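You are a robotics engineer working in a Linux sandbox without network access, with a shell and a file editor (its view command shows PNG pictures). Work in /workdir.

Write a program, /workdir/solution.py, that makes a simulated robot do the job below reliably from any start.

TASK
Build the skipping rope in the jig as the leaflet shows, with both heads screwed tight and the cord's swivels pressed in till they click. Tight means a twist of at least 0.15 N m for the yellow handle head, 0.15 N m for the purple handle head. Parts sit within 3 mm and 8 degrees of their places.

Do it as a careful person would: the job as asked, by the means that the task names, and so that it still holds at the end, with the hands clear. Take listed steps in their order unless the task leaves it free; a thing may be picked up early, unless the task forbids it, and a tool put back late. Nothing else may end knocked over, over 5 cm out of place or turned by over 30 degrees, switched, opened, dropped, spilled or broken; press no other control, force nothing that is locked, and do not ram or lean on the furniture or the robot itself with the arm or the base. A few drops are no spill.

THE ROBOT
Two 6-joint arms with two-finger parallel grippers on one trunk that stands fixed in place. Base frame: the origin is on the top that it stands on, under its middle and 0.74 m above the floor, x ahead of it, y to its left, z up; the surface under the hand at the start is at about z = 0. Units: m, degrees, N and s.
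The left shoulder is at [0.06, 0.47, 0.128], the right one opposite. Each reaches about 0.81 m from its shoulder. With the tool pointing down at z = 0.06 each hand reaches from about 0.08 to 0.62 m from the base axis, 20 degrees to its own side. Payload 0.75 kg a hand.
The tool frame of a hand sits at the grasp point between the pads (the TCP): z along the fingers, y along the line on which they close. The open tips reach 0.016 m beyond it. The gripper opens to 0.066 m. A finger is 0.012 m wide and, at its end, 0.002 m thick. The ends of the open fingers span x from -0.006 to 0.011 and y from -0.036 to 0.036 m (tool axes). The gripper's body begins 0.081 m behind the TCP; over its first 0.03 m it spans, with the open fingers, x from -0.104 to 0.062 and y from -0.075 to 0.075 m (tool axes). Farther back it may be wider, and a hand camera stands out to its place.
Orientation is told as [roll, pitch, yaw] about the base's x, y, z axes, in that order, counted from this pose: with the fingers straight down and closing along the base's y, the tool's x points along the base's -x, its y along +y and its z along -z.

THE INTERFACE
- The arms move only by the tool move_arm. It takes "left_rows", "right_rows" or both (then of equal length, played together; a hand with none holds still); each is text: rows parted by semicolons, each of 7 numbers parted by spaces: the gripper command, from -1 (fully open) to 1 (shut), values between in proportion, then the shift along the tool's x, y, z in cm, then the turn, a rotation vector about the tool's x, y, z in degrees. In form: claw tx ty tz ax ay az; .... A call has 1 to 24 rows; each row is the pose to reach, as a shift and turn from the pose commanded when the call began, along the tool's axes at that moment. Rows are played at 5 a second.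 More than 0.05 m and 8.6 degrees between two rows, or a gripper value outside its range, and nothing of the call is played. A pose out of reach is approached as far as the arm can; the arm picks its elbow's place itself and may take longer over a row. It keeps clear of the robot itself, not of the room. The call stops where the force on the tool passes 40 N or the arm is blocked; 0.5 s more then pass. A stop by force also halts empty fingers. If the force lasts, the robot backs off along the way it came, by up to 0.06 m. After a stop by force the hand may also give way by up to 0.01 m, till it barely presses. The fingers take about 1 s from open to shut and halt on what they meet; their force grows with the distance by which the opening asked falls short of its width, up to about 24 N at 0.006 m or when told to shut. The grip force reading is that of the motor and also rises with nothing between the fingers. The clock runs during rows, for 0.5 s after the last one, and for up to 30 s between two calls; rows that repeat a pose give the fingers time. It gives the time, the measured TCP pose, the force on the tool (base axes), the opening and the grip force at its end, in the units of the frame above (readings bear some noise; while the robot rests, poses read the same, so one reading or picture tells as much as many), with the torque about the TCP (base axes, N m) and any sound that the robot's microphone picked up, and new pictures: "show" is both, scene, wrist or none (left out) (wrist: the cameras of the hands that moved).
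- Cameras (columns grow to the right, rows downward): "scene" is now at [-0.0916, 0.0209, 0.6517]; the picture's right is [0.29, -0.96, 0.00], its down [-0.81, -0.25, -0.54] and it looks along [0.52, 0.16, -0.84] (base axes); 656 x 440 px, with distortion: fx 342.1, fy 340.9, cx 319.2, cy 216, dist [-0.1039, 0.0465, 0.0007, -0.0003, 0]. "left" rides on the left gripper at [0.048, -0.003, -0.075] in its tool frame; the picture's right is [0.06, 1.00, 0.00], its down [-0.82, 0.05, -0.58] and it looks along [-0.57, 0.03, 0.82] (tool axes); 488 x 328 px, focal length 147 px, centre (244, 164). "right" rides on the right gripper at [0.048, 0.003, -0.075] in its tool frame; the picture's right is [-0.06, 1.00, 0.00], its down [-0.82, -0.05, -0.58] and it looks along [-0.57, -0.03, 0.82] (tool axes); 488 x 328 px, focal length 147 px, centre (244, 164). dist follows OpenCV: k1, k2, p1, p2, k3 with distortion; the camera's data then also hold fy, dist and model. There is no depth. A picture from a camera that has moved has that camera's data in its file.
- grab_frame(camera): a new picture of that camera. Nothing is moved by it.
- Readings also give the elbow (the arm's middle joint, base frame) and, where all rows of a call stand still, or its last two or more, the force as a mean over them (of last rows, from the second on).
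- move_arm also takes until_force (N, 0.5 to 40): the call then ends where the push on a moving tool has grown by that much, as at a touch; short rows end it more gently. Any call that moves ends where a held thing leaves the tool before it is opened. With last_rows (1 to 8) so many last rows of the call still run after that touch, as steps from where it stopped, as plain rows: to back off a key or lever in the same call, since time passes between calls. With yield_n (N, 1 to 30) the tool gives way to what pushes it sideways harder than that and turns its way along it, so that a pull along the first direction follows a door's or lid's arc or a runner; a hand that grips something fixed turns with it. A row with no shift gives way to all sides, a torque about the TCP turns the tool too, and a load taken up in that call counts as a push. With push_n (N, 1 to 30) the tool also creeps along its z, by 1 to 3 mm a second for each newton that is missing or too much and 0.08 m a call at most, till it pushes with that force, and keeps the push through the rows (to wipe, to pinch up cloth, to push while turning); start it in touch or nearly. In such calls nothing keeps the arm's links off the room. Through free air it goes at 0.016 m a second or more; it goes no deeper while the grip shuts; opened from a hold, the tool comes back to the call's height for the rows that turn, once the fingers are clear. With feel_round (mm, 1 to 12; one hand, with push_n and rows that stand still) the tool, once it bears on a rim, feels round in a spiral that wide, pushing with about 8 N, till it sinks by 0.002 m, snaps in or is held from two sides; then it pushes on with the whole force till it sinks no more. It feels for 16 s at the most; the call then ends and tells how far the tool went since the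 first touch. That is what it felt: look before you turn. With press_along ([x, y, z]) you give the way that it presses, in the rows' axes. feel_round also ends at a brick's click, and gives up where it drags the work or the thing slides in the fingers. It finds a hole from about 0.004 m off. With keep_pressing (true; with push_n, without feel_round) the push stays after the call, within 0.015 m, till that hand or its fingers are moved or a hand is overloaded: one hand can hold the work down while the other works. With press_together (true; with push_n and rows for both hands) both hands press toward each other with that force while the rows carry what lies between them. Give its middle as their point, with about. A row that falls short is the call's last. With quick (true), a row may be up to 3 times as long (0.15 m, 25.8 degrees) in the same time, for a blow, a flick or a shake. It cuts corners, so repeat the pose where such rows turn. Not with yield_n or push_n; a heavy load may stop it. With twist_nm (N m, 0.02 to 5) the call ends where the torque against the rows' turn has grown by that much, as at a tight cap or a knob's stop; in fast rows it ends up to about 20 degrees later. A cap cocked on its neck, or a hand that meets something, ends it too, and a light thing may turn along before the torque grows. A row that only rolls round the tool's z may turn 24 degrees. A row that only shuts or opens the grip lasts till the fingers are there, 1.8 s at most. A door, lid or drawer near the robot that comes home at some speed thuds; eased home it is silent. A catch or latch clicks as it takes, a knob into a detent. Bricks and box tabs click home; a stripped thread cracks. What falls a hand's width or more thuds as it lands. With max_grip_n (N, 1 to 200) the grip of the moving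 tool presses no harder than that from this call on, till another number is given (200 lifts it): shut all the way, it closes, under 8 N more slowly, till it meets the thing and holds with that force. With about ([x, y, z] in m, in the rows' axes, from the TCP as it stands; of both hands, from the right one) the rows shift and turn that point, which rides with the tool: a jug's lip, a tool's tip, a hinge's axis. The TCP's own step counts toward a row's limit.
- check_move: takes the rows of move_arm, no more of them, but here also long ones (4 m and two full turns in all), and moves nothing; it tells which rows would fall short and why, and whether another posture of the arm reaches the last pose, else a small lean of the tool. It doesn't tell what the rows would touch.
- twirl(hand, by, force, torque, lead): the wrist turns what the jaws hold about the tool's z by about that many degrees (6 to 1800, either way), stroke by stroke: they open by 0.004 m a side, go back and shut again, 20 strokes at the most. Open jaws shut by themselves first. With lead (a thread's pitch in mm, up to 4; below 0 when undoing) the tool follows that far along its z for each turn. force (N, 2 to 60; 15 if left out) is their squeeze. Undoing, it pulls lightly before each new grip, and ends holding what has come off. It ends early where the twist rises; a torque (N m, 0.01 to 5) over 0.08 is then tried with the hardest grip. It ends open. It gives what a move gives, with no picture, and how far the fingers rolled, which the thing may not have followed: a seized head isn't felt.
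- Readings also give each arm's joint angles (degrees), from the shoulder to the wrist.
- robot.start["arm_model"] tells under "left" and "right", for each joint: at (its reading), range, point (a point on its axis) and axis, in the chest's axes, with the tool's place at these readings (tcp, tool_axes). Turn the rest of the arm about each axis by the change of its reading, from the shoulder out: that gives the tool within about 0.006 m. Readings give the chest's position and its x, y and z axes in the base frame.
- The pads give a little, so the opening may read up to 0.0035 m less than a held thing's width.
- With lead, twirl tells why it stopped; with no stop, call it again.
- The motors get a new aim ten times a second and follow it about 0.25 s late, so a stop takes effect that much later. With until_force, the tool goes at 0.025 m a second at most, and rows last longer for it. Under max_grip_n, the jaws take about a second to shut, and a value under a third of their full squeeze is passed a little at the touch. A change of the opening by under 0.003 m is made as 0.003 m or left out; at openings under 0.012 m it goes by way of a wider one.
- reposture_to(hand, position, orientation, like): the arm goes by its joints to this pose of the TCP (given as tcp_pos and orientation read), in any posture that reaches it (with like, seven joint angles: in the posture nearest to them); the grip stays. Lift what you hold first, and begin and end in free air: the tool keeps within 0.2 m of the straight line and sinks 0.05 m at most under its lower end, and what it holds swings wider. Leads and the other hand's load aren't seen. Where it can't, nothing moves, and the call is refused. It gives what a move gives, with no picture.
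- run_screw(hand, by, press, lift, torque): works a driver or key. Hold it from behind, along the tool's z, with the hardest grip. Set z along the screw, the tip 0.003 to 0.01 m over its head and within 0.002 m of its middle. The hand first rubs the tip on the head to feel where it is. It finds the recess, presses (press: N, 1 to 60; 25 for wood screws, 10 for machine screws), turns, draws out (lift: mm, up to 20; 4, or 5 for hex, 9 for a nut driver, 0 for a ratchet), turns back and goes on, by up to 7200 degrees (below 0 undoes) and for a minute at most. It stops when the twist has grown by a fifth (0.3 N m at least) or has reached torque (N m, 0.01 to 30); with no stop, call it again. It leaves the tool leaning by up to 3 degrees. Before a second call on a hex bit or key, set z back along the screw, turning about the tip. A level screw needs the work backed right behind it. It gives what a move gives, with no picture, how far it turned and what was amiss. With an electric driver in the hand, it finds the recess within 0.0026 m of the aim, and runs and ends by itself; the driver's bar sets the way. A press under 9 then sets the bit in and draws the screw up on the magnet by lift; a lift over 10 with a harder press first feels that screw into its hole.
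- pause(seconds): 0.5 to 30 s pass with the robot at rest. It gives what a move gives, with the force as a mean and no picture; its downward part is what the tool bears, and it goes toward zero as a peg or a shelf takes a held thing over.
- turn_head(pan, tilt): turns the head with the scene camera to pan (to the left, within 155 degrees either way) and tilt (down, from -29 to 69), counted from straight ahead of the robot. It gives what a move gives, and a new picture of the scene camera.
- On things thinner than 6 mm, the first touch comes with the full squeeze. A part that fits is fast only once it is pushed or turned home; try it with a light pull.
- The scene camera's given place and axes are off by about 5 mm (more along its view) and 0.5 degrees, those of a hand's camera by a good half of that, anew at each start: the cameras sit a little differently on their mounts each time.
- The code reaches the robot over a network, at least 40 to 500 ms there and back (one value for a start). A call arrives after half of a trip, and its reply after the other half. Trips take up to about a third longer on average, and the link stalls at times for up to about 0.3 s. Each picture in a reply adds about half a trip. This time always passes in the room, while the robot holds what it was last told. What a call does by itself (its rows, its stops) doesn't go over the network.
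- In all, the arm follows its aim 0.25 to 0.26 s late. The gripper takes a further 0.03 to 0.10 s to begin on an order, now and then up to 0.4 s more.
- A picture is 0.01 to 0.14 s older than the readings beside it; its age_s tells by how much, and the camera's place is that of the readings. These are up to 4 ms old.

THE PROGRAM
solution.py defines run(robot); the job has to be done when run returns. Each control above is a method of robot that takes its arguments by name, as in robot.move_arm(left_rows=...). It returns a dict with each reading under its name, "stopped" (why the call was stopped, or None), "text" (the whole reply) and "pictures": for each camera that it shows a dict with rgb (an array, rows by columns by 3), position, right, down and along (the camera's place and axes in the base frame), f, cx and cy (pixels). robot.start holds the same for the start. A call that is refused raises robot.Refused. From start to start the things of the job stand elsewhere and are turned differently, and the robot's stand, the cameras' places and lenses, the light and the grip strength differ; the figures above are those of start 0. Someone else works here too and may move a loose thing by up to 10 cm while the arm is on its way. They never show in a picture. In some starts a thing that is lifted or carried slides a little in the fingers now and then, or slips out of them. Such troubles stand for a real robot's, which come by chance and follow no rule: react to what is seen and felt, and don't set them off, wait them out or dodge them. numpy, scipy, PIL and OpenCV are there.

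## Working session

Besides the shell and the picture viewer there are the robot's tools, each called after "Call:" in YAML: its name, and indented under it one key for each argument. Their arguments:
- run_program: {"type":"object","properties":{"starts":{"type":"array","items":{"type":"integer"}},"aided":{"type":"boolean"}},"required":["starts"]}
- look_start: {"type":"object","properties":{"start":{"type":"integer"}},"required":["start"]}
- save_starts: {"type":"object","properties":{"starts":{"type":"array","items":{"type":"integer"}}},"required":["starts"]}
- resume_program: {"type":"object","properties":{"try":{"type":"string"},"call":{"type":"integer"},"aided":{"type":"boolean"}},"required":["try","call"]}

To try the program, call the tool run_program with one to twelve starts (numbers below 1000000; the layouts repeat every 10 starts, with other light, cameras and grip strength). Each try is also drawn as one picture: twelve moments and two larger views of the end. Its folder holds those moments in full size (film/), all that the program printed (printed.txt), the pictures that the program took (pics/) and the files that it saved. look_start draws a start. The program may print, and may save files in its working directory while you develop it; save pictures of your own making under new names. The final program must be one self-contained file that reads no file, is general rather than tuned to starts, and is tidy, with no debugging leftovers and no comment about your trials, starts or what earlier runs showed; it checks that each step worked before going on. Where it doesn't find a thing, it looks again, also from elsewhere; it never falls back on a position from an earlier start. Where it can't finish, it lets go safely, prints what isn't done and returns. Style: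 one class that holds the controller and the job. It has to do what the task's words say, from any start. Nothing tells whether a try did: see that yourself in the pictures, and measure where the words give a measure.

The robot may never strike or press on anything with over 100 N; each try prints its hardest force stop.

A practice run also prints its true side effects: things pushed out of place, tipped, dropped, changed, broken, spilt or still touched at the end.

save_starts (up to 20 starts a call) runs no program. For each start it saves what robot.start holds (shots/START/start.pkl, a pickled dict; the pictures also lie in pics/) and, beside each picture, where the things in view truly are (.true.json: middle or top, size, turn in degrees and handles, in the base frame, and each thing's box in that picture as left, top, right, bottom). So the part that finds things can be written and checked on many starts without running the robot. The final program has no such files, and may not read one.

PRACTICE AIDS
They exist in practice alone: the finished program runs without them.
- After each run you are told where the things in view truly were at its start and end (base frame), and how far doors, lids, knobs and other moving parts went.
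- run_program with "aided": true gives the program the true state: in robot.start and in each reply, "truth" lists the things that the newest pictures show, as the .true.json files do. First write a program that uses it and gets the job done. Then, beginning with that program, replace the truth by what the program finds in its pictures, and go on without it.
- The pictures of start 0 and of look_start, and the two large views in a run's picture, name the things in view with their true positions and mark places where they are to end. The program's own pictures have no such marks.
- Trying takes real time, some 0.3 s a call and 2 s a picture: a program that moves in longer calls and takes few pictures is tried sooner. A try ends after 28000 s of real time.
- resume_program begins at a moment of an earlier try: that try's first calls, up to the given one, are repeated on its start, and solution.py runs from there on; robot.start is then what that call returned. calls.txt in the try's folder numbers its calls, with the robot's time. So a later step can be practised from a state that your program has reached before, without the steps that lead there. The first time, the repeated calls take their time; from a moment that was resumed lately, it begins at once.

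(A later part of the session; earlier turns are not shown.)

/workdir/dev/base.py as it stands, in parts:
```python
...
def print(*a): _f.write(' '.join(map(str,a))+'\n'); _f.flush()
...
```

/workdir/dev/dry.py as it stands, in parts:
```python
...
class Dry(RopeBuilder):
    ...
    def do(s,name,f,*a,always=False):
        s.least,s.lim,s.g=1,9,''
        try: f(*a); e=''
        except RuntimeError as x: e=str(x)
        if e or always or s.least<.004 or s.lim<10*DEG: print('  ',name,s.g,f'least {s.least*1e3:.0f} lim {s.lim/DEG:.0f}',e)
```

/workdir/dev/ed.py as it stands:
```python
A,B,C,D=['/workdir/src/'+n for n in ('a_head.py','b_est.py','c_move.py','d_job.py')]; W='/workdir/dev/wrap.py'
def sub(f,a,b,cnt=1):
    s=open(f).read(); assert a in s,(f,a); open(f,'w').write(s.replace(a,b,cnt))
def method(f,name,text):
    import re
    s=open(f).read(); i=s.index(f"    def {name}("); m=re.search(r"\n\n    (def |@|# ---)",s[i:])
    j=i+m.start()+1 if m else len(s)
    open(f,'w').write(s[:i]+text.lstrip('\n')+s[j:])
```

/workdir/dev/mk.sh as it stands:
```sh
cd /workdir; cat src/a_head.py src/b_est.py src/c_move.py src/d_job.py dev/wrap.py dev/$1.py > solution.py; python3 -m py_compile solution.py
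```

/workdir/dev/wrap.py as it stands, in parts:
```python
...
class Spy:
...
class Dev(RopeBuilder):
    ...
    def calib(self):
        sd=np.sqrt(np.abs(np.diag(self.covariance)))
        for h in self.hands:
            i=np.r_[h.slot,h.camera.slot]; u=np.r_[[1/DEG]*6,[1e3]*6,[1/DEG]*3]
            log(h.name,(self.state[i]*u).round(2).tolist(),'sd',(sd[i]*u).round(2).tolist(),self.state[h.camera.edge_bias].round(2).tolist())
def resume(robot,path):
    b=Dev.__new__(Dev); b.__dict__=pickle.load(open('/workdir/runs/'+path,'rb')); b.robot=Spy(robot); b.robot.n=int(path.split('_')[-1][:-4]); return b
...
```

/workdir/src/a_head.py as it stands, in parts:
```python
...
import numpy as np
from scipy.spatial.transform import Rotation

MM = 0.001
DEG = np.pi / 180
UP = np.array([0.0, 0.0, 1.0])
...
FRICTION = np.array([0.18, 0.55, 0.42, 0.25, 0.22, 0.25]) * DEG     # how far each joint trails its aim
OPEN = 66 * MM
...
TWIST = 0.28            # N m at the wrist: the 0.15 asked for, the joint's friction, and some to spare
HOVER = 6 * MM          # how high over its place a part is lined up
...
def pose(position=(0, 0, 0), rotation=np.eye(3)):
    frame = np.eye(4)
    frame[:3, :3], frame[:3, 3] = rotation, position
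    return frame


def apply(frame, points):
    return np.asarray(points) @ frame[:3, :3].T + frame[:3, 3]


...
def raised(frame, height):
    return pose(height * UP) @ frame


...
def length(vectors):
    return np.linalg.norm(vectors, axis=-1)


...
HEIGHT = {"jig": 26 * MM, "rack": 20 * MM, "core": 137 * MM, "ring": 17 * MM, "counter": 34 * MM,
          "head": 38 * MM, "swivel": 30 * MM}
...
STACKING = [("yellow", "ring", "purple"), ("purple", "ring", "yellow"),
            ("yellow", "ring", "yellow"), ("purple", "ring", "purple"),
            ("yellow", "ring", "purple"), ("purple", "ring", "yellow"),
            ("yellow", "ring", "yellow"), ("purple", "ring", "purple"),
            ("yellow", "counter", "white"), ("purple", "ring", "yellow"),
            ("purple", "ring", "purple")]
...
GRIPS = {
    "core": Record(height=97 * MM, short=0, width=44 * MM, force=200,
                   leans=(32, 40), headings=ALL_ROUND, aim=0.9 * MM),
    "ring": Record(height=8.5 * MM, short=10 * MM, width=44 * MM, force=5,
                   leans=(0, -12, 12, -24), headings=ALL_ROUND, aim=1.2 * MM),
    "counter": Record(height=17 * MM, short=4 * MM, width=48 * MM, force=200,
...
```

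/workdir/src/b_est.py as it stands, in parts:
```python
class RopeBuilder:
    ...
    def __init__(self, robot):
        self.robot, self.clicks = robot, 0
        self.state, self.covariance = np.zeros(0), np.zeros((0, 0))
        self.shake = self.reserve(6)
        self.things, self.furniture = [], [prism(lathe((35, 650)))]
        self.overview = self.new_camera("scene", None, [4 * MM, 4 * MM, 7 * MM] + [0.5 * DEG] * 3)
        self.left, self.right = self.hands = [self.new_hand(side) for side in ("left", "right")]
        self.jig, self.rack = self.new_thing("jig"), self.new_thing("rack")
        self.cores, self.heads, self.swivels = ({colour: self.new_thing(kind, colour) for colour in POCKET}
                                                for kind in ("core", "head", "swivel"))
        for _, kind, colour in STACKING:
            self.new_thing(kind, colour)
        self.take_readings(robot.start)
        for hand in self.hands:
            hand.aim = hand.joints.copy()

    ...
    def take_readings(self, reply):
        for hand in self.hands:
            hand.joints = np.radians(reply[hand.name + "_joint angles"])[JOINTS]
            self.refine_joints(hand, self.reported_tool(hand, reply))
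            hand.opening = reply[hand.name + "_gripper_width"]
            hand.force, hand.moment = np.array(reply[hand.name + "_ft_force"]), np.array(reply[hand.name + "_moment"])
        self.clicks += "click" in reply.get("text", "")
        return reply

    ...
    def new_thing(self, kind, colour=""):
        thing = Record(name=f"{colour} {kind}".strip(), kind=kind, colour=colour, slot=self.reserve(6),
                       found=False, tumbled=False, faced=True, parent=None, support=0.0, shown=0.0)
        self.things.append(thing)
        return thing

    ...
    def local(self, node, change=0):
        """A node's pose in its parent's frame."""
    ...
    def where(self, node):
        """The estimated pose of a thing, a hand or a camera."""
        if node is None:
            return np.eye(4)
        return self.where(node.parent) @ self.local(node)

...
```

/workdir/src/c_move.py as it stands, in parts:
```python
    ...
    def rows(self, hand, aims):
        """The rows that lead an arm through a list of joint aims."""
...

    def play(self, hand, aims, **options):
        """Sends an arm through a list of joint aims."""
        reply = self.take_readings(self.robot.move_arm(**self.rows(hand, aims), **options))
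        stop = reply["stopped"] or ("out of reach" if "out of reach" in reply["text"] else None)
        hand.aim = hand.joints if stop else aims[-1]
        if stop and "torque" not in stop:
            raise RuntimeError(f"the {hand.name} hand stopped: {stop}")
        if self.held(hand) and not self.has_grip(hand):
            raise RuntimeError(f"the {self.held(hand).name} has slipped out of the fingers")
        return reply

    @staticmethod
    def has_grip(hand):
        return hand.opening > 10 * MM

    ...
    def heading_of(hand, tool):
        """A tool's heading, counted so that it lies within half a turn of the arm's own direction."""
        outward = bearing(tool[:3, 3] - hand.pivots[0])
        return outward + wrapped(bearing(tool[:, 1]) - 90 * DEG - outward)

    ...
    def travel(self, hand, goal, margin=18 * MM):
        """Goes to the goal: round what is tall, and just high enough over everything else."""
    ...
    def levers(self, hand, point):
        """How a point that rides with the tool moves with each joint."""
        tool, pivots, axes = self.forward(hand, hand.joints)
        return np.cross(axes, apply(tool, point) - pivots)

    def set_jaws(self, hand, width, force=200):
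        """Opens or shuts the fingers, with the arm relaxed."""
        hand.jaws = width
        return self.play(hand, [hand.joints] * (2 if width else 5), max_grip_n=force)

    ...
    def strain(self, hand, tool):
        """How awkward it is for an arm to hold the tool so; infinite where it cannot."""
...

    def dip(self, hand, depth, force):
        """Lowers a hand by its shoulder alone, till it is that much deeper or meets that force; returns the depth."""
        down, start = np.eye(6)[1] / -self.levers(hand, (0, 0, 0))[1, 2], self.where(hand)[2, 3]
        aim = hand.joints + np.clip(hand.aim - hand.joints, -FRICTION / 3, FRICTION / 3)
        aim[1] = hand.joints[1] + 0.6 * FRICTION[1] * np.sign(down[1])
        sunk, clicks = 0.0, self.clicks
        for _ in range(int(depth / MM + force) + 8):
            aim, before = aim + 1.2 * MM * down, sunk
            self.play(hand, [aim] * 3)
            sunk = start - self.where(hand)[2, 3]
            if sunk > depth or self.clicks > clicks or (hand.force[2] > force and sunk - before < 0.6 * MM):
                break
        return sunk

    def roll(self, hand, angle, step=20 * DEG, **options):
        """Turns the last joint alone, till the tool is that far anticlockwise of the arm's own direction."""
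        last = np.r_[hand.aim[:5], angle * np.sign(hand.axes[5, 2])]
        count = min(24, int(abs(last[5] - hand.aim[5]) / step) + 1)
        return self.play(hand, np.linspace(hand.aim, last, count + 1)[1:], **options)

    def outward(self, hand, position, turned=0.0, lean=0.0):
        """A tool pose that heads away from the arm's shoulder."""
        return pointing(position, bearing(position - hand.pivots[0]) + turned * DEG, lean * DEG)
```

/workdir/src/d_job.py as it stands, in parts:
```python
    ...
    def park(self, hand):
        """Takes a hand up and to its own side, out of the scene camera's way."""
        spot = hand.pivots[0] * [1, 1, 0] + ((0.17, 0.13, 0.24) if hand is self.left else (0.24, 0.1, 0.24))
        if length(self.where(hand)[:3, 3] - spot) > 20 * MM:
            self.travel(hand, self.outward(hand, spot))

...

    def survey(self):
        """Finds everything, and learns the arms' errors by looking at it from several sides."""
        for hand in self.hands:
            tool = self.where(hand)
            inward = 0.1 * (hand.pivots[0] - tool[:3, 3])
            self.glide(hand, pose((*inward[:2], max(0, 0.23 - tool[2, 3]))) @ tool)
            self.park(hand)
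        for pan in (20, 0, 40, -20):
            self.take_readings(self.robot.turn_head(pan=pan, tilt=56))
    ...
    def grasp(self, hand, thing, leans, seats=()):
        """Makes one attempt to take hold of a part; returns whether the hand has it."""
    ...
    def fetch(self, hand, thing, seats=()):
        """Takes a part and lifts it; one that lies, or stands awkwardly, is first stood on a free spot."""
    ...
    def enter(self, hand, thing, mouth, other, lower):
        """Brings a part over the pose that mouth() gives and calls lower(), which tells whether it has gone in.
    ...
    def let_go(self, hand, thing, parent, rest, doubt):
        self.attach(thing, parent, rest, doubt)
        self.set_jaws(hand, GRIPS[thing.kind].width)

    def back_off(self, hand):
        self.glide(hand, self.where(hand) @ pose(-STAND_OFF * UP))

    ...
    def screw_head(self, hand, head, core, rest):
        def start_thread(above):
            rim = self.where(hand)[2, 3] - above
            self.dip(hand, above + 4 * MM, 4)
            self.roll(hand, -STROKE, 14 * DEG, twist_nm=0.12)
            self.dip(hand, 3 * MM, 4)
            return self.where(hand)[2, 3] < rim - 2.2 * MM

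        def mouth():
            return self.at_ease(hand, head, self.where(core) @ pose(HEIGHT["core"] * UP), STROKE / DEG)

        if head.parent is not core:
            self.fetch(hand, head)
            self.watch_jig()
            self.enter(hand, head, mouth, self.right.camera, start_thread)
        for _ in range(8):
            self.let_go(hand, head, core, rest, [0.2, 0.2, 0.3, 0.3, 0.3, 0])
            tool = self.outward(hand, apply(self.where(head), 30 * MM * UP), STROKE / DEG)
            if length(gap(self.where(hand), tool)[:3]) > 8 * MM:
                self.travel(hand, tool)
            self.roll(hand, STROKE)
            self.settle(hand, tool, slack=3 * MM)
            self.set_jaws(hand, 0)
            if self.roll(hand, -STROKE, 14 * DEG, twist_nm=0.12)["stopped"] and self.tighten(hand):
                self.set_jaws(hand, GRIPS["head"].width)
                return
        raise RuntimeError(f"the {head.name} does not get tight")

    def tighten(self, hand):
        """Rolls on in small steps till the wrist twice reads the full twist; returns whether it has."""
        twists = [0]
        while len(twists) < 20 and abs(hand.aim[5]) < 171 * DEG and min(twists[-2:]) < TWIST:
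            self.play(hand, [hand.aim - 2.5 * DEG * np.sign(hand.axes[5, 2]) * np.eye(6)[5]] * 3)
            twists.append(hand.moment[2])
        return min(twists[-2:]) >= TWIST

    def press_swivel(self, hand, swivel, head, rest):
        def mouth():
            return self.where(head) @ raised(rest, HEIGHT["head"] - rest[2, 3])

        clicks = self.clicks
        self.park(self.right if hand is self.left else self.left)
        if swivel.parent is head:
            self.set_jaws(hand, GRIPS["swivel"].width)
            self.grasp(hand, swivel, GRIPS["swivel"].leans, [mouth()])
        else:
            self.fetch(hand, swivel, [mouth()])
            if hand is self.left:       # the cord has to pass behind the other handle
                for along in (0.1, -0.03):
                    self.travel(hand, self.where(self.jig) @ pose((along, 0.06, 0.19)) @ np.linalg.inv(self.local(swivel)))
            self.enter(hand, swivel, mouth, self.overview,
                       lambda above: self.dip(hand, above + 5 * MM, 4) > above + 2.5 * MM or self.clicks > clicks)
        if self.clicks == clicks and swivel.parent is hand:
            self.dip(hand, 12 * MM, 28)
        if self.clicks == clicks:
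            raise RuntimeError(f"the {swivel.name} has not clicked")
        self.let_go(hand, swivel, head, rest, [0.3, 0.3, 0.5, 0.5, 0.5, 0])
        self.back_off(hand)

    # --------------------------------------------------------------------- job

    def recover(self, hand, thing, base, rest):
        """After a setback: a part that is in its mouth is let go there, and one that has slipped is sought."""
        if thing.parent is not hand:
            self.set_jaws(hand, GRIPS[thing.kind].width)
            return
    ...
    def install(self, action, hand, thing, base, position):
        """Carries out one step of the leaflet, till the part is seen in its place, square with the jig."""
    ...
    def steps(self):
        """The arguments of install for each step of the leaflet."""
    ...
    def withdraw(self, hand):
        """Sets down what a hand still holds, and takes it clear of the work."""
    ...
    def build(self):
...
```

```bash
cd /workdir/runs && p(){ awk -v a=$2 -v b=$3 '$1>=a && $1<=b' $1/rc.txt | sed 's/move_arm left//' | cut -c1-130; echo; }; p 019_start23 221 229; p 019_start23 312 319; p 019_start27 208 216; p 019_start27 330 338; p 019_start23 407 449 | awk 'NR%2==1 || /snap/'
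```

```text
221 357.3  {'twist_nm': 0.12} [0.3362, 0.1892, 0.1658] F[0.1, -0.2, -0.4] M[0.05, 0.1, -0.17] w0.0297 g32.6 ['stopped in row 11 (l
222 358.8  {} [0.3362, 0.1892, 0.1657] F[1.4, 0.7, -0.5] M[0.01, 0.0, -0.02] w0.0297 g32.8 
223 360.2  {} [0.3362, 0.1892, 0.1657] F[-0.3, 1.0, 0.2] M[-0.04, -0.02, 0.04] w0.0297 g33.2 
224 361.6  {} [0.3362, 0.1892, 0.1658] F[1.1, -1.1, -0.2] M[0.02, -0.02, 0.09] w0.0297 g33.0 
225 363.1  {} [0.3362, 0.1892, 0.1657] F[0.5, -0.4, -0.2] M[-0.02, -0.03, 0.21] w0.0297 g33.2 
226 364.5  {} [0.3362, 0.1893, 0.1657] F[1.0, -1.4, 0.2] M[0.0, -0.02, 0.2] w0.0297 g33.4 
227 365.9  {} [0.3362, 0.1894, 0.1656] F[0.9, -1.1, 1.2] M[-0.01, 0.0, 0.37] w0.0297 g32.8 
228 367.2  {} [0.3366, 0.1897, 0.1656] F[-0.3, -1.2, 0.5] M[-0.01, 0.05, 0.49] w0.0297 g33.2 
229 368.4  {'max_grip_n': 200} [0.3369, 0.1896, 0.1652] F[1.9, -1.0, 1.0] M[0.01, 0.07, -0.03] w0.0455 g0.0 

312 505.2  {'twist_nm': 0.12} [0.3357, 0.0927, 0.1694] F[0.6, -0.4, 0.0] M[0.0, -0.02, -0.18] w0.0308 g33.0 ['stopped in row 11 (l
313 506.6  {} [0.3357, 0.0926, 0.1695] F[-1.8, 2.4, 0.0] M[-0.03, -0.03, 0.01] w0.0308 g32.6 
314 508.0  {} [0.3358, 0.0926, 0.1695] F[-0.9, 1.5, -0.2] M[-0.03, -0.02, 0.01] w0.0308 g33.1 
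315 509.4  {} [0.3358, 0.0926, 0.1695] F[0.0, 0.7, -0.2] M[-0.01, 0.03, 0.07] w0.0308 g32.7 
316 510.8  {} [0.3367, 0.0926, 0.1695] F[-0.4, 0.2, 0.3] M[-0.14, -0.09, 0.25] w0.0308 g33.3 
317 512.2  {} [0.3367, 0.0929, 0.1696] F[-1.3, -0.1, 0.3] M[-0.18, -0.02, 0.32] w0.0308 g33.6 
318 513.6  {} [0.3365, 0.093, 0.1696] F[-0.8, 0.1, 0.2] M[-0.1, -0.04, 0.38] w0.0308 g32.8 
319 515.0  {'max_grip_n': 200} [0.3362, 0.0931, 0.1697] F[-1.3, 2.8, -0.8] M[-0.07, -0.01, -0.02] w0.046 g0.2 

208 308.1  {'twist_nm': 0.12} [0.3383, 0.188, 0.1643] F[-1.1, 0.6, 0.7] M[-0.06, 0.03, -0.15] w0.0308 g27.8 ['stopped in row 11 (l
209 309.4  {} [0.3383, 0.1879, 0.1643] F[0.3, -0.2, 0.6] M[-0.03, -0.02, 0.0] w0.0308 g28.1 
210 310.7  {} [0.3383, 0.1879, 0.1643] F[-0.1, 1.0, -1.2] M[-0.01, 0.03, 0.01] w0.0308 g28.5 
211 311.9  {} [0.3383, 0.1879, 0.1644] F[-0.1, 0.3, -0.5] M[0.09, 0.02, 0.07] w0.0308 g27.7 
212 313.2  {} [0.3384, 0.1879, 0.1644] F[0.1, 0.1, -0.9] M[0.02, 0.08, 0.21] w0.0308 g28.4 
213 314.4  {} [0.3384, 0.1879, 0.1644] F[-0.3, 0.0, -1.9] M[0.02, 0.05, 0.24] w0.0308 g28.2 
214 315.7  {} [0.3385, 0.188, 0.1644] F[0.1, -1.5, -0.5] M[0.04, 0.08, 0.43] w0.0308 g28.2 
215 317.0  {} [0.3389, 0.1884, 0.1644] F[0.1, -1.3, 0.1] M[-0.01, 0.08, 0.44] w0.0308 g28.3 
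216 318.1  {'max_grip_n': 200} [0.3389, 0.1884, 0.1644] F[0.7, 0.1, 0.0] M[-0.09, -0.02, -0.02] w0.0459 g0.2 

330 483.1  {'twist_nm': 0.12} [0.3396, 0.0938, 0.161] F[0.3, 0.3, -0.3] M[-0.03, -0.06, -0.25] w0.03 g27.7 ['stopped in row 11 (le
331 484.3  {} [0.3396, 0.0938, 0.161] F[-0.6, -0.3, 0.0] M[0.16, 0.14, 0.01] w0.03 g28.2 
332 485.6  {} [0.3396, 0.094, 0.1615] F[-0.8, 1.7, 0.3] M[-0.1, -0.16, 0.03] w0.03 g28.4 
333 486.9  {} [0.3399, 0.0939, 0.1615] F[-0.9, -0.2, 0.0] M[0.01, -0.02, 0.13] w0.03 g27.7 
334 488.1  {} [0.3401, 0.094, 0.1615] F[-1.9, 1.3, -1.1] M[-0.01, -0.1, 0.18] w0.03 g28.0 
335 489.4  {} [0.3401, 0.0941, 0.1616] F[-0.8, 1.2, 0.2] M[0.03, -0.12, 0.26] w0.03 g28.2 
336 490.6  {} [0.3401, 0.0941, 0.1616] F[-0.9, -0.8, 0.6] M[0.03, 0.05, 0.55] w0.0297 g27.9 
337 491.9  {} [0.3403, 0.0938, 0.1616] F[0.6, -2.4, 0.3] M[-0.04, -0.02, 0.72] w0.03 g28.5 
338 492.9  {'max_grip_n': 200} [0.3399, 0.0933, 0.1613] F[0.9, -1.4, 0.7] M[0.03, -0.01, 0.02] w0.0459 g0.0 

407 632.7  {} [0.3294, 0.1943, 0.2055] F[0.3, 0.3, 0.8] M[-0.04, -0.01, -0.03] w0.0154 g32.6 
409 635.6  {} [0.3292, 0.1941, 0.204] F[0.1, 0.5, -0.1] M[0.02, 0.05, 0.01] w0.0154 g32.9 
411 638.4  {} [0.3292, 0.1941, 0.1995] F[-0.7, 0.6, 0.1] M[0.08, 0.03, 0.02] w0.0154 g33.2 
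413 641.2  {} [0.3297, 0.1934, 0.1978] F[-0.5, 0.7, 0.7] M[0.08, 0.03, 0.04] w0.0154 g32.4 
415 644.0  {} [0.3295, 0.1927, 0.1956] F[-0.2, 0.6, 0.6] M[0.02, 0.03, -0.01] w0.0154 g33.2 
417 646.8  {} [0.3298, 0.1925, 0.1951] F[-0.4, 0.2, 0.6] M[0.03, 0.07, 0.02] w0.0154 g33.3 
419 649.7  {} [0.3299, 0.192, 0.1932] F[-1.3, 1.3, 2.8] M[-0.05, -0.05, 0.04] w0.0154 g32.9 
421 652.5  {} [0.3301, 0.1915, 0.1932] F[-1.4, 1.8, 3.8] M[-0.01, -0.07, -0.01] w0.0154 g33.2 
423 655.3  {} [0.3319, 0.19, 0.1928] F[-1.2, 1.3, 6.0] M[-0.12, -0.06, -0.03] w0.0154 g32.8 
425 658.2  {} [0.3327, 0.1891, 0.1929] F[-0.2, 0.6, 8.3] M[0.02, 0.0, 0.06] w0.0154 g33.0 
427 661.1  {} [0.3335, 0.188, 0.1928] F[-0.8, -0.4, 11.3] M[-0.01, -0.06, 0.0] w0.0154 g33.3 
429 663.8  {} [0.3336, 0.1874, 0.1927] F[-1.4, 1.2, 10.7] M[-0.05, -0.14, -0.04] w0.0154 g33.3 
431 666.6  {} [0.3342, 0.1866, 0.1927] F[-1.7, 1.4, 14.5] M[-0.11, -0.15, -0.05] w0.0154 g33.1 
432 668.0  {} [0.3343, 0.1868, 0.192] F[-2.0, 0.8, 13.5] M[-0.04, -0.07, -0.01] w0.0154 g32.8 ['heard: snap']
433 669.5  {} [0.3344, 0.1868, 0.192] F[-1.6, 0.3, 15.1] M[0.02, -0.01, 0.01] w0.0154 g32.8 
435 672.3  {} [0.3342, 0.1865, 0.192] F[-2.4, 1.6, 16.0] M[-0.12, -0.05, -0.07] w0.0154 g33.4 
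437 675.1  {} [0.335, 0.186, 0.1917] F[-2.1, 0.8, 17.9] M[0.03, 0.04, 0.04] w0.0154 g33.1 
439 677.9  {} [0.3355, 0.1849, 0.1916] F[-2.2, 1.1, 20.0] M[0.05, 0.01, 0.07] w0.0154 g33.1 
441 680.8  {} [0.3366, 0.1841, 0.1915] F[-2.3, 1.6, 21.9] M[-0.11, -0.09, 0.0] w0.0154 g32.9 
443 683.7  {} [0.3372, 0.1827, 0.1915] F[-2.6, 2.9, 22.6] M[-0.08, -0.22, -0.01] w0.0154 g33.1 
445 686.6  {} [0.3381, 0.1821, 0.1915] F[-1.5, 1.4, 24.9] M[0.05, -0.09, 0.04] w0.0154 g32.5 
447 689.5  {} [0.3392, 0.1814, 0.1913] F[-1.1, 1.6, 27.8] M[0.0, -0.12, 0.06] w0.0154 g33.0 
449 692.4  {} [0.3397, 0.1814, 0.1911] F[-0.8, 2.2, 30.2] M[-0.09, -0.2, 0.03] w0.0154 g33.1 
```

```bash
cd /workdir/runs && sed -n 108,152p 019_start27/out.txt | cut -c1-150; cat ../dev/raw.py ../dev/mont.py ../dev/off.py
```

```text
STEP 217 purple head on purple core
look 224 left
settle 0 calls err [-0.3 -0.4 0.6] [-0.5 -0.1 0.2]
look 229 left HELD 0.6 [-2.8 0.2 23. ] t[12.5 0.6] h-30
look 229 left HELD 0.7 [-4.4 0.2 23.2] t[14.6 0.4] h-31
look 229 left HELD 0.6 [-2.8 0.2 23. ] t[12.5 0.6] h-30
look 242 left
look 249 left
settle 1 calls err [-0.1 -0. -0.8] [-0.2 0.3 0. ]
look 255 left HELD 0.9 [-0.5 0.4 22.4] t[ 0.2 -0.5] h-30
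look 260 left HELD 0.6 [-0.6 0.4 22.5] t[ 0.2 -0.2] h-30
look 260 left HELD 0.7 [-1.1 0.4 23.4] t[-0.6 0.3] h-30
look 260 left HELD 0.6 [-0.6 0.4 22.5] t[ 0.2 -0.2] h-30
look 261 right HELD 0.5 [-0.4 0.4 22.1] t[ 0.3 -0.2] h-30
settle 3 calls err [0.1 0.4 1.4] [-0.3 -0.2 -0. ]
look 266 left HELD 0.7 [-0.5 0.3 22.2] t[ 0.3 -0.1] h-30
look 266 left HELD 0.7 [-1.1 0.3 23.5] t[-0.6 0.3] h-30
look 266 left HELD 0.7 [-0.5 0.3 22.2] t[ 0.3 -0.1] h-30
look 267 right HELD 0.6 [-0.4 0.3 22.1] t[ 0.3 -0.1] h-30
settle 5 calls err [ 0.3 -0. -1. ] [ 0.2 0.1 -0.1]
look 273 left HELD 0.7 [-0.5 0.3 22.2] t[0.3 0. ] h-30
look 273 left HELD 0.7 [-1.2 0.3 23.6] t[-0.7 0.4] h-30
look 273 left HELD 0.7 [-0.5 0.3 22.2] t[0.3 0. ] h-30
look 274 right phea:0.4 HELD 0.4 [-0.5 0.3 22.2] t[0.3 0. ] h-30
settle 12 calls err [-0.1 0.1 0. ] [ 0.2 0.1 -0.1]
look 287 left HELD 0.7 [-0.6 0.3 22.2] t[0.3 0.1] h-30
look 287 left HELD 0.8 [-1.1 0.3 23.4] t[-0.7 0.4] h-30
look 287 left HELD 0.7 [-0.6 0.3 22.2] t[0.3 0.1] h-30
look 288 right HELD 0.5 [-0.5 0.3 22.2] t[0.3 0.1] h-30
settle 2 calls err [-0.1 -0.5 -2.1] [-0.1 0.1 -0.1]
look 291 left HELD 0.7 [-0.6 0.2 22.2] t[0.3 0.2] h-30
look 291 left HELD 0.7 [-1.1 0.3 23.4] t[-0.6 0.5] h-30
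look 291 left HELD 0.7 [-0.6 0.2 22.2] t[0.3 0.2] h-30
look 292 right HELD 0.6 [-0.6 0.2 22.2] t[0.3 0.2] h-30
settle 1 calls err [-0.2 -0.3 -2.3] [ 0. 0. -0.1]
hovering purple head [-0.3 -0.1 3.7] at [344. 99.3 148.7]
TRUE purple handle core [0.338, 0.092, 0.076] -90.0 0 [0.008, 0.145]
TRUE purple handle head [0.337, 0.093, 0.168] -126.0 1 [0.149, 0.187]
dip 7.7 sunk 6.1 in 11 [-0.2 0.1 4.5]
dip 3.0 sunk 0.6 in 5 [-0.4 0.4 6.5]
settle 3 calls err [0.2 0.3 1.5] [-0. 0. -0.9]
settle 2 calls err [-0.6 -0.3 2.7] [-0.5 0.4 -0.6]
settle 3 calls err [-0.7 0.4 -0.9] [-0. 0.7 -0.4]
> 330 483.1 move_arm left {'twist_nm': 0.12} [0.3396, 0.0938, 0.161] F[0.3, 0.3, -0.3] M[-0.03, -0.06, -0.25] w0.03 g27.7 ['stopped in row 11 (left ha
tighten True 7 38 to 27 [-0.04, -0.02, 0.72]
import sys,pickle,cv2,numpy as np
# usage: raw.py out cols scale x0,y0,x1,y1 run n n n
a=sys.argv[1:]; out,cols,sc=a[0],int(a[1]),float(a[2]); c=list(map(int,a[3].split(','))); ims=[]
for n in a[5:]:
    v=pickle.load(open(f'runs/{a[4]}/ov/{int(n):03d}.pkl','rb'))[1]
    im=(np.clip(v.image[c[1]:c[3],c[0]:c[2],::-1].astype(np.float32)/255,0,1)**.7*255).astype(np.uint8)
    im=cv2.resize(im,None,fx=sc,fy=sc,interpolation=cv2.INTER_CUBIC); cv2.putText(im,n,(3,14),0,.5,(0,0,255),1); ims.append(im)
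while len(ims)%cols: ims.append(0*ims[0])
cv2.imwrite(out,np.vstack([np.hstack(ims[i:i+cols]) for i in range(0,len(ims),cols)]))
import sys, cv2, numpy as np
# usage: mont.py out cols scale [crop x0,y0,x1,y1] [rot] files...
a=sys.argv[1:]; out=a[0]; cols=int(a[1]); sc=float(a[2]); a=a[3:]
crop=None; rot=False
if a[0]=='crop': crop=list(map(int,a[1].split(','))); a=a[2:]
if a[0]=='rot': rot=True; a=a[1:]
ims=[]
for f in a:
    im=cv2.imread(f)
    if crop: im=im[crop[1]:crop[3],crop[0]:crop[2]]
    if rot: im=im[::-1,::-1].copy()
    im=cv2.resize(im,None,fx=sc,fy=sc,interpolation=cv2.INTER_CUBIC if sc>1 else cv2.INTER_AREA)
    cv2.putText(im,f.split('/')[-1][:-4],(3,14),0,.5,(0,0,255),1)
    ims.append(im)
H=max(i.shape[0] for i in ims); W=max(i.shape[1] for i in ims)
ims=[np.pad(i,((0,H-i.shape[0]),(0,W-i.shape[1]),(0,0))) for i in ims]
while len(ims)%cols: ims.append(np.zeros_like(ims[0]))
cv2.imwrite(out,np.vstack([np.hstack(ims[i:i+cols]) for i in range(0,len(ims),cols)]))
import pickle,glob,sys,time,json,os
exec(''.join(open(f).read() for f in sorted(glob.glob('/workdir/src/*.py'))))
np.set_printoptions(precision=2, suppress=True, linewidth=220)
def load(run,n):
    d,v,a,k=pickle.load(open(glob.glob(f'/workdir/runs/{run}*/ov/{n:03d}.pkl')[0],'rb')); b=RopeBuilder.__new__(RopeBuilder); b.__dict__=d; v.image=v.image.astype(np.float32); return b,v
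def ps(M): return f'{M[:3,3]*1e3} t{np.array([M[0,2],M[1,2]])/DEG} h{bearing(M[:,0])/DEG:.0f}'
def overlay(b,view,sc=3):
    im=cv2.resize(np.clip(view.image[...,::-1],0,255).astype(np.uint8),None,fx=sc,fy=sc,interpolation=cv2.INTER_CUBIC)
    for o in b.outlines(view):
        e,f=find_edges(view.image,o,1.5)
        for u,g in zip(o.pixels,f): cv2.circle(im,tuple(np.round((u+.5)*sc-.5).astype(int).tolist()),1,(0,255,0) if g else (0,0,255),-1)
    return im
```

```bash
cd /workdir && python3 - <<'E'
import cv2,numpy as np
r='runs/019_start23/ov/'
a=cv2.imread(r+'386.jpg'); b=cv2.imread(r+'387.jpg'); c=cv2.imread(r+'342.jpg')
print(a.shape,b.shape)
a=cv2.resize(a[250:850,430:1030],(600,600)); c=cv2.resize(c[150:900,350:1100],(600,600),interpolation=cv2.INTER_AREA)
b=cv2.resize(b[200:800,700:1300],(600,600))
cv2.imwrite('v/a.png',np.hstack([c,a,b]))
E
```

```text
(984, 1464, 3) (1320, 1968, 3)
```

View /workdir/v/a.png

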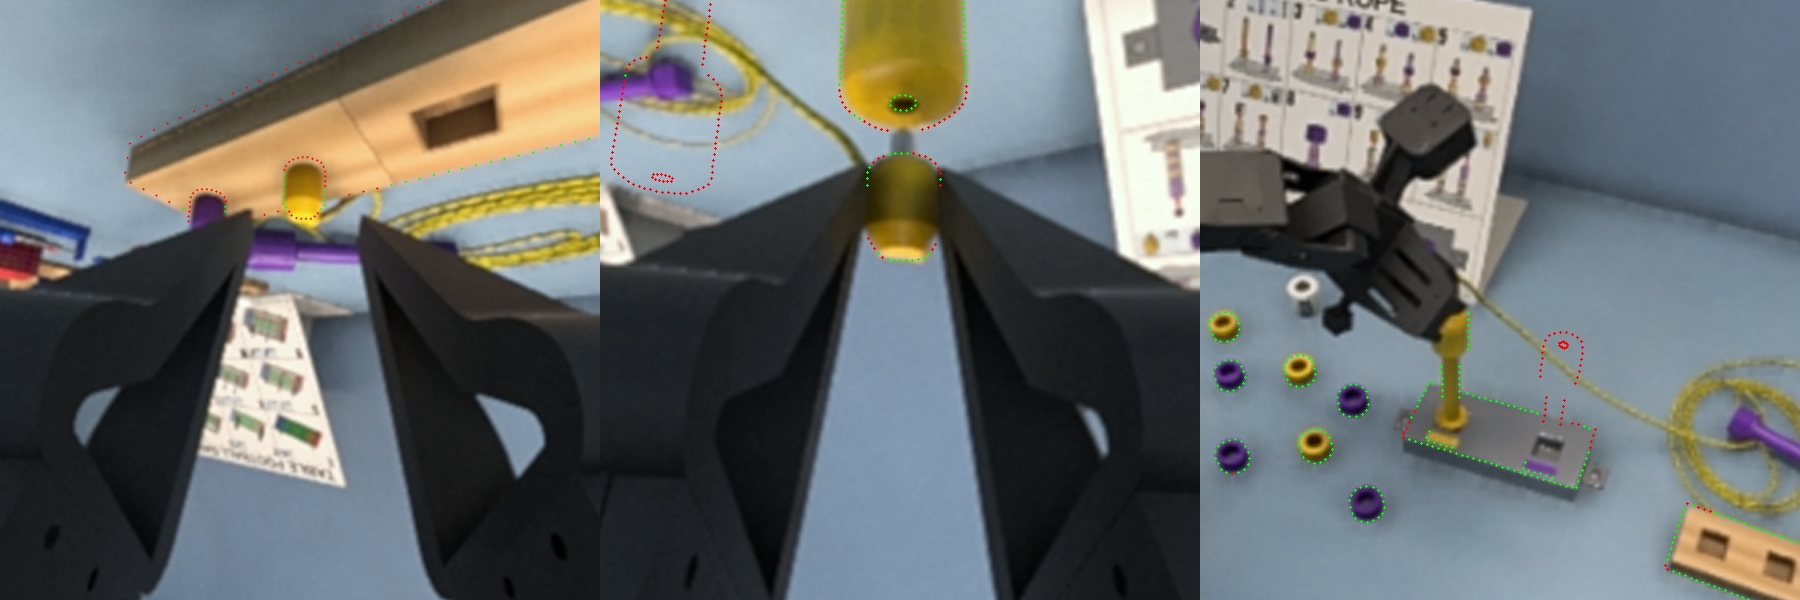

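```bash
cd /workdir && nproc && python3 - <<'E'
exec(open('/workdir/dev/ed.py').read())
sub(A,"from scipy.spatial.transform import Rotation","from scipy.spatial import KDTree\nfrom scipy.spatial.transform import Rotation")
sub(B,"self.robot, self.clicks = robot, 0","self.robot = robot")
sub(B,'''        self.clicks += "click" in reply.get("text", "")\n''',"")
sub(B,"found=False, tumbled=False, faced=True, parent=None, support=0.0, shown=0.0)","found=False, tumbled=False, faced=True, clicked=False, parent=None, support=0.0, shown=0.0)")
method(C,"play",'''
    def play(self, hand, aims, **options):
        """Sends an arm through a list of joint aims."""
        reply, held = self.take_readings(self.robot.move_arm(**self.rows(hand, aims), **options)), self.held(hand)
        stop = reply["stopped"] or ("out of reach" if "out of reach" in reply["text"] else None)
        hand.aim = hand.joints if stop else aims[-1]
        if held and held.kind == "swivel":
            held.clicked |= "snap" in reply["text"] or "click" in reply["text"]
        if stop and "torque" not in stop:
            raise RuntimeError(f"the {hand.name} hand stopped: {stop}")
        if held and not self.has_grip(hand):
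            raise RuntimeError(f"the {held.name} has slipped out of the fingers")
        return reply
''')
method(C,"dip",'''
    def dip(self, hand, depth, force):
        """Lowers a held part by the shoulder alone, till it is that deep, meets that force or clicks; returns the depth."""
        down = np.eye(6)[1] / -self.levers(hand, (0, 0, 0))[1, 2]
        start, height, sunk = hand.joints, self.where(hand)[2, 3], 0.0
        aim = start + np.clip(hand.aim - start, -FRICTION / 3, FRICTION / 3)
        aim[1] = start[1] + 0.6 * FRICTION[1] * np.sign(down[1])
        for _ in range(int(depth / MM + 2 * force) + 4):
            aim, before = aim + np.where(down, 1.2 * MM * down, 0.7 * (start - hand.joints)), sunk
            self.play(hand, [aim] * 3)
            sunk = height - self.where(hand)[2, 3]
            if sunk > depth or self.held(hand).clicked or (hand.force[2] > force and sunk - before < 0.6 * MM):
                break
        return sunk

    def relax(self, hand):
        """Eases off until an arm no longer presses."""
        self.play(hand, np.linspace(hand.aim, hand.joints, 7)[1:])
''')
sub(D,'''    def survey(self):''','''    def watch_across(self, hand, worker):
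        """Places a hand so that its camera sees the other hand's fingers from near by and from their side."""
        work, body, obstacles = self.where(worker), self.body(hand, OPEN), self.obstacles(hand)
        taken, options = KDTree(apply(work, self.body(worker, OPEN))), []
        for turned, distance in itertools.product(range(-30, 31, 15), (0.11, 0.14, 0.17, 0.21, 0.25)):
            tool = self.outward(hand, np.r_[work[:2, 3], 0.2], turned, 50)
            tool = pose(distance * np.cross(UP, tool[:3, 1])) @ tool
            if taken.query(apply(tool, body))[0].min() > 35 * MM:
                cost = self.cost(hand, tool, body, obstacles, 30 * MM)
                options.append((cost + 20 * distance + 4 * (tool[:, 1] @ work[:, 1]) ** 2, tool))
        cost, tool = min(options, key=lambda option: option[0], default=(np.inf, None))
        if cost < np.inf:
            self.set_jaws(hand, OPEN)
            self.travel(hand, tool)

    def survey(self):''')
sub(D,'''                self.set_jaws(hand, GRIPS["head"].width)
                return''','''                self.set_jaws(hand, GRIPS["head"].width)
                self.back_off(hand)
                return''')
method(D,"tighten",'''
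    def tighten(self, hand):
        """Rolls on in small steps till two readings of the wrist average the full twist; returns whether they do."""
        twists = [0]
        while len(twists) < 24 and abs(hand.aim[5]) < 171 * DEG and np.mean(twists[-2:]) < TWIST:
            self.play(hand, [hand.aim - 2 * DEG * np.sign(hand.axes[5, 2]) * np.eye(6)[5]] * 3)
            twists.append(hand.moment[2])
        return np.mean(twists[-2:]) >= TWIST
''')
method(D,"press_swivel",'''
    def press_swivel(self, hand, swivel, head, rest):
        def mouth():
            return self.where(head) @ raised(rest, HEIGHT["head"] - rest[2, 3])

        other = self.right if hand is self.left else self.left
        self.park(other)
        if swivel.parent is head:
            if not self.grasp(hand, swivel, GRIPS["swivel"].leans, [mouth()]):
                raise RuntimeError(f"the {swivel.name} could not be gripped")
        else:
            self.fetch(hand, swivel, [mouth()])
            hold = np.linalg.inv(self.local(swivel))
            if hand is self.left:       # the cord has to pass behind the other handle
                for along in (0.1, -0.03):
                    self.travel(hand, self.where(self.jig) @ pose((along, 0.06, 0.19)) @ hold)
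            self.travel(hand, raised(mouth(), 2 * HOVER) @ hold)
            self.watch_across(other, hand)
            self.enter(hand, swivel, mouth, other.camera,
                       lambda above: self.dip(hand, above + 5 * MM, 4) > above + 2.5 * MM or swivel.clicked)
        if not swivel.clicked:
            self.dip(hand, 12 * MM, 32)
            self.relax(hand)
        if not swivel.clicked:
            raise RuntimeError(f"the {swivel.name} has not clicked")
        self.let_go(hand, swivel, head, rest, [0.3, 0.3, 0.5, 0.5, 0.5, 0])
        self.park(other)
        self.back_off(hand)
''')
E
cat dev/dry.py dev/t7.py
```

```text
2
exec(open('/workdir/dev/off.py').read())
LAY=pickle.load(open('/workdir/dev/lay.pkl','rb'))
class Fake:
    def __init__(s,st): s.start=st
    def check_move(s,**k): return {'text':''}
class Dry(RopeBuilder):
    def __init__(s,i):
        super().__init__(Fake(pickle.load(open(f'/workdir/shots/{i}/start.pkl','rb'))))
        s.attach(s.jig,None,LAY[i][0],[0]*6); s.attach(s.rack,None,LAY[i][1],[0]*6); seen={}
        for j in (i,i+10):
            for f in glob.glob(f'/workdir/shots/{j}/pics/*.true.json'):
                T=json.load(open(f)); T=T['things'] if isinstance(T,dict) else T
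                for t in T:
                    if all(length(np.subtract(t['centre'],c))>.01 for c in seen): seen[tuple(t['centre'])]=t
        for t in s.things:
            if (t.kind,t.colour) in RACK_SLOTS: s.attach(t,s.rack,pose(np.multiply(RACK_SLOTS[t.kind,t.colour],MM)),[0]*6)
            elif t.kind in GRIPS:
                for c,u in list(seen.items()):
                    if t.kind in u['name'] and (t.colour in u['name'] or t.kind=='counter'):
                        s.attach(t,None,standing(np.multiply(c,[1,1,0]),u['yaw']*DEG),[0]*6); del seen[c]; break
        s.least=1; s.worst=0; s.lim=9
        for h in s.hands: s.glide(h,pose(.1*(h.pivots[0]-s.where(h)[:3,3]))@s.where(h)); s.park(h)
    def follow(s,h,track,**k):
        obs=s.obstacles(h); body=np.vstack([GRIPPER])
        for q in track:
            h.joints=h.aim=q; s.least=min(s.least,s.room(apply(s.where(h),body),obs),apply(s.where(h),body)[:,2].min())
            if getattr(s,'v',0) and (s.room(apply(s.where(h),body),obs)<.003 or min(q[2],q[4])<15*DEG): print('     ',ps(s.where(h)),np.degrees(q).round(),[round(o.top*1e3) for o in obs if s.room(apply(s.where(h),body),[o])<.003])
            s.lim=min(s.lim,np.min([q-h.limits[:,0],h.limits[:,1]-q]),q[4])
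        return {'stopped':None}
    def play(s,h,aims,**k):
        h.joints=h.aim=aims[-1]; h.opening=h.jaws or .016; return {'stopped':None}
    def look(s,c):
        for t in s.things: t.support=t.shown=1
    def is_seen(s,*a): return True
    def tighten(s,h): return True
    def roll(s,*a,**k): super().roll(*a,**k); return {'stopped':bool(k)}
    def read_display(s,*a): pass
    def settle(s,h,goal,*a,**k): s.glide(h,goal)
    def dip(s,h,d,f): s.clicks+=1; s.glide(h,raised(s.where(h),-d)); return d
    def clears_robot(s,h,tool,m): return length((apply(tool,GRIPPER)-h.pivots[0])[:,:2]).min()>.072+m
    def choose_grasp(s,h,t,*a):
        g=super().choose_grasp(h,t,*a); s.g=None if g is None else f'{h.name[0]} lean{np.arccos(-g[2,2])/DEG:.0f} turn{wrapped(s.heading_of(h,g)-bearing(g[:3,3]-h.pivots[0]))/DEG:.0f} st{s.strain(h,g):.1f} room{s.room(apply(g,s.body(h,GRIPS[t.kind].width)),s.obstacles(h,t,t.parent))*1e3:.0f}'; return g
    def do(s,name,f,*a,always=False):
        s.least,s.lim,s.g=1,9,''
        try: f(*a); e=''
        except RuntimeError as x: e=str(x)
        if e or always or s.least<.004 or s.lim<10*DEG: print('  ',name,s.g,f'least {s.least*1e3:.0f} lim {s.lim/DEG:.0f}',e)
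exec(open('/workdir/dev/dry.py').read())
for i in map(int,sys.argv[1:]):
    b=Dry(i); print(i)
    for a,h,t,base,p in b.steps():
        rest = standing(p, bearing(b.where(b.jig)[:, 0]) - bearing(b.where(base)[:, 0]))
        b.do(t.name,a,h,t,base,rest,always=t.kind=='swivel'); b.attach(t,base,rest,[0]*6)
    for h in b.hands: b.do('park',b.park,h)
```

```bash
cd /workdir && python3 - <<'E'
exec(open('/workdir/dev/ed.py').read())
f='/workdir/dev/dry.py'
sub(f,"s.clicks+=1; s.glide","s.held(h).clicked=f>20; s.glide")
sub(f,"    def do(s,","""    def watch_across(s,h,w):
        super().watch_across(h,w); a,b=s.where(h),s.where(w); print(f'      watch {h.name} d{length((a-b)[:2,3]):.2f} head {s.heading_of(h,a)/DEG:.0f} worker {s.heading_of(w,b)/DEG:.0f} strain {s.strain(h,a):.1f}')
    def do(s,""")
E
(timeout 550 python3 dev/t7.py 0 1 2 3 4 > /tmp/a1.txt 2>&1 &) ; timeout 550 python3 dev/t7.py 5 6 7 8 9 > /tmp/a2.txt 2>&1; sleep 5; cat /tmp/a1.txt /tmp/a2.txt | grep -v ring
```

```text
0
      watch right d0.11 head 52 worker -40 strain 0.9
   yellow swivel l lean30 turn70 st1.1 room30 least 32 lim 12 
      watch left d0.11 head -39 worker 48 strain 1.3
   purple swivel r lean30 turn22 st1.9 room171 least 50 lim 23 
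1
      watch right d0.11 head 52 worker -24 strain 0.9
   yellow swivel l lean20 turn18 st0.4 room21 least 26 lim 16 
      watch left d0.14 head -55 worker 24 strain 1.2
   purple swivel r lean40 turn-95 st1.2 room36 least 2 lim 23 
2
   yellow head l lean0 turn120 st0.7 room0 least 1 lim 15 
      watch right d0.11 head 52 worker -24 strain 0.9
   yellow swivel l lean20 turn33 st0.6 room21 least 42 lim 16 
      watch left d0.14 head -54 worker 24 strain 1.1
   purple swivel r lean40 turn-74 st1.4 room103 least 48 lim 24 
3
      watch right d0.11 head 53 worker -40 strain 0.9
   yellow swivel l lean40 turn29 st1.0 room33 least 27 lim 11 
      watch left d0.14 head -55 worker 16 strain 1.1
   purple swivel r lean40 turn-32 st2.7 room213 least 48 lim 24 
4
      watch right d0.11 head 53 worker -40 strain 0.9
   yellow swivel l lean40 turn39 st1.1 room33 least 21 lim 11 
      watch left d0.14 head -69 worker 8 strain 1.2
   purple swivel r lean55 turn-23 st5.6 room205 least 25 lim 23 
5
      watch right d0.11 head 53 worker -48 strain 0.9
   yellow swivel l lean48 turn47 st1.5 room34 least 16 lim 7 
      watch left d0.11 head -40 worker 40 strain 1.3
   purple swivel r lean30 turn22 st1.9 room211 least 50 lim 22 
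6
      watch right d0.11 head 53 worker -32 strain 0.9
   yellow swivel l lean40 turn28 st0.9 room30 least 27 lim 13 
      watch left d0.14 head -54 worker 24 strain 1.1
   purple swivel r lean40 turn-29 st3.0 room212 least 48 lim 24 
7
      watch right d0.11 head 52 worker -32 strain 0.9
   yellow swivel l lean30 turn42 st0.8 room27 least 30 lim 16 
      watch left d0.14 head -53 worker 24 strain 1.2
   purple swivel r lean40 turn-49 st1.9 room153 least 48 lim 23 
8
      watch right d0.14 head 56 worker -40 strain 1.1
   yellow swivel l lean30 turn30 st0.8 room30 least 35 lim 12 
      watch left d0.14 head -59 worker 24 strain 0.9
   purple swivel r lean30 turn-23 st1.9 room194 least 53 lim 23 
9
      watch right d0.11 head 52 worker -24 strain 0.9
   yellow swivel l lean20 turn32 st0.5 room21 least 44 lim 16 
      watch left d0.14 head -54 worker 24 strain 1.1
   purple swivel r lean40 turn-75 st1.4 room90 least 45 lim 24 
```

```bash
cd /workdir && cat > dev/x8.py <<'E'
def run(robot):
    if robot.start['clock']<1:
        b=Dev(Spy(robot)); b.build(); b.calib(); return
    b=resume(robot,'019_start23/ck_320.pkl')
    for t in b.things: t.clicked=False
    b.back_off(b.left)
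    del STACKING[:]
    for s in list(b.steps())[-2:]: b.install(*s)
    for h in b.hands: b.withdraw(h)
E
sh dev/mk.sh x8
```

```text
(no output)
```

Call:
resume_program:
  try: "019_start23"
  call: 320
  aided: true

```text
start 23: the program ran to its end; ended at 778 s after 169 calls; force stops 0; side effects: none; picture: runs/020_start23/film.png
truly, at the start (base frame, m): yellow handle core middle [0.289, -0.131, 0.072], turned -94.0 degrees; purple handle core middle [0.294, -0.071, 0.072], turned -94.0 degrees; purple foam ring middle [0.283, 0.486, 0.009], turned -87.0 degrees; yellow foam ring middle [0.361, 0.574, 0.009], turned -87.0 degrees; purple foam ring middle [0.234, 0.233, 0.009], turned -109.0 degrees; yellow foam ring middle [0.276, 0.305, 0.009], turned -66.0 degrees; yellow foam ring middle [0.356, 0.361, 0.009], turned -98.0 degrees; purple foam ring middle [0.238, 0.376, 0.009], turned -76.0 degrees; yellow foam ring middle [0.19, 0.574, 0.009], turned -84.0 degrees; purple foam ring middle [0.339, 0.294, 0.009], turned -101.0 degrees; yellow foam ring middle [0.384, 0.466, 0.009], turned -56.0 degrees; purple foam ring middle [0.326, 0.428, 0.009], turned -57.0 degrees; skip counter middle [0.446, 0.398, 0.017], turned -61.0 degrees; yellow handle head middle [0.455, 0.221, 0.019], turned -115.0 degrees; yellow swivel middle [0.285, -0.191, 0.026], turned -94.0 degrees; purple handle head middle [0.451, 0.506, 0.019], turned -64.0 degrees
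truly, at the end (base frame, m): yellow handle core middle [0.338, 0.188, 0.076], turned 0.0 degrees; purple handle core middle [0.338, 0.092, 0.076], turned -90.0 degrees; purple foam ring middle [0.283, 0.486, 0.009], turned -87.0 degrees; yellow foam ring middle [0.361, 0.574, 0.009], turned -87.0 degrees; purple foam ring middle [0.234, 0.233, 0.009], turned -109.0 degrees; yellow foam ring middle [0.276, 0.305, 0.009], turned -66.0 degrees; yellow foam ring middle [0.356, 0.361, 0.009], turned -98.0 degrees; purple foam ring middle [0.238, 0.376, 0.009], turned -76.0 degrees; yellow foam ring middle [0.19, 0.574, 0.009], turned -84.0 degrees; purple foam ring middle [0.339, 0.294, 0.009], turned -101.0 degrees; yellow foam ring middle [0.384, 0.466, 0.009], turned -56.0 degrees; purple foam ring middle [0.326, 0.428, 0.009], turned -57.0 degrees; skip counter middle [0.446, 0.398, 0.017], turned -61.0 degrees; yellow handle head middle [0.338, 0.188, 0.153], turned 19.0 degrees; yellow swivel middle [0.338, 0.188, 0.178], turned -89.0 degrees; purple handle head middle [0.338, 0.092, 0.153], turned -107.0 degrees
```

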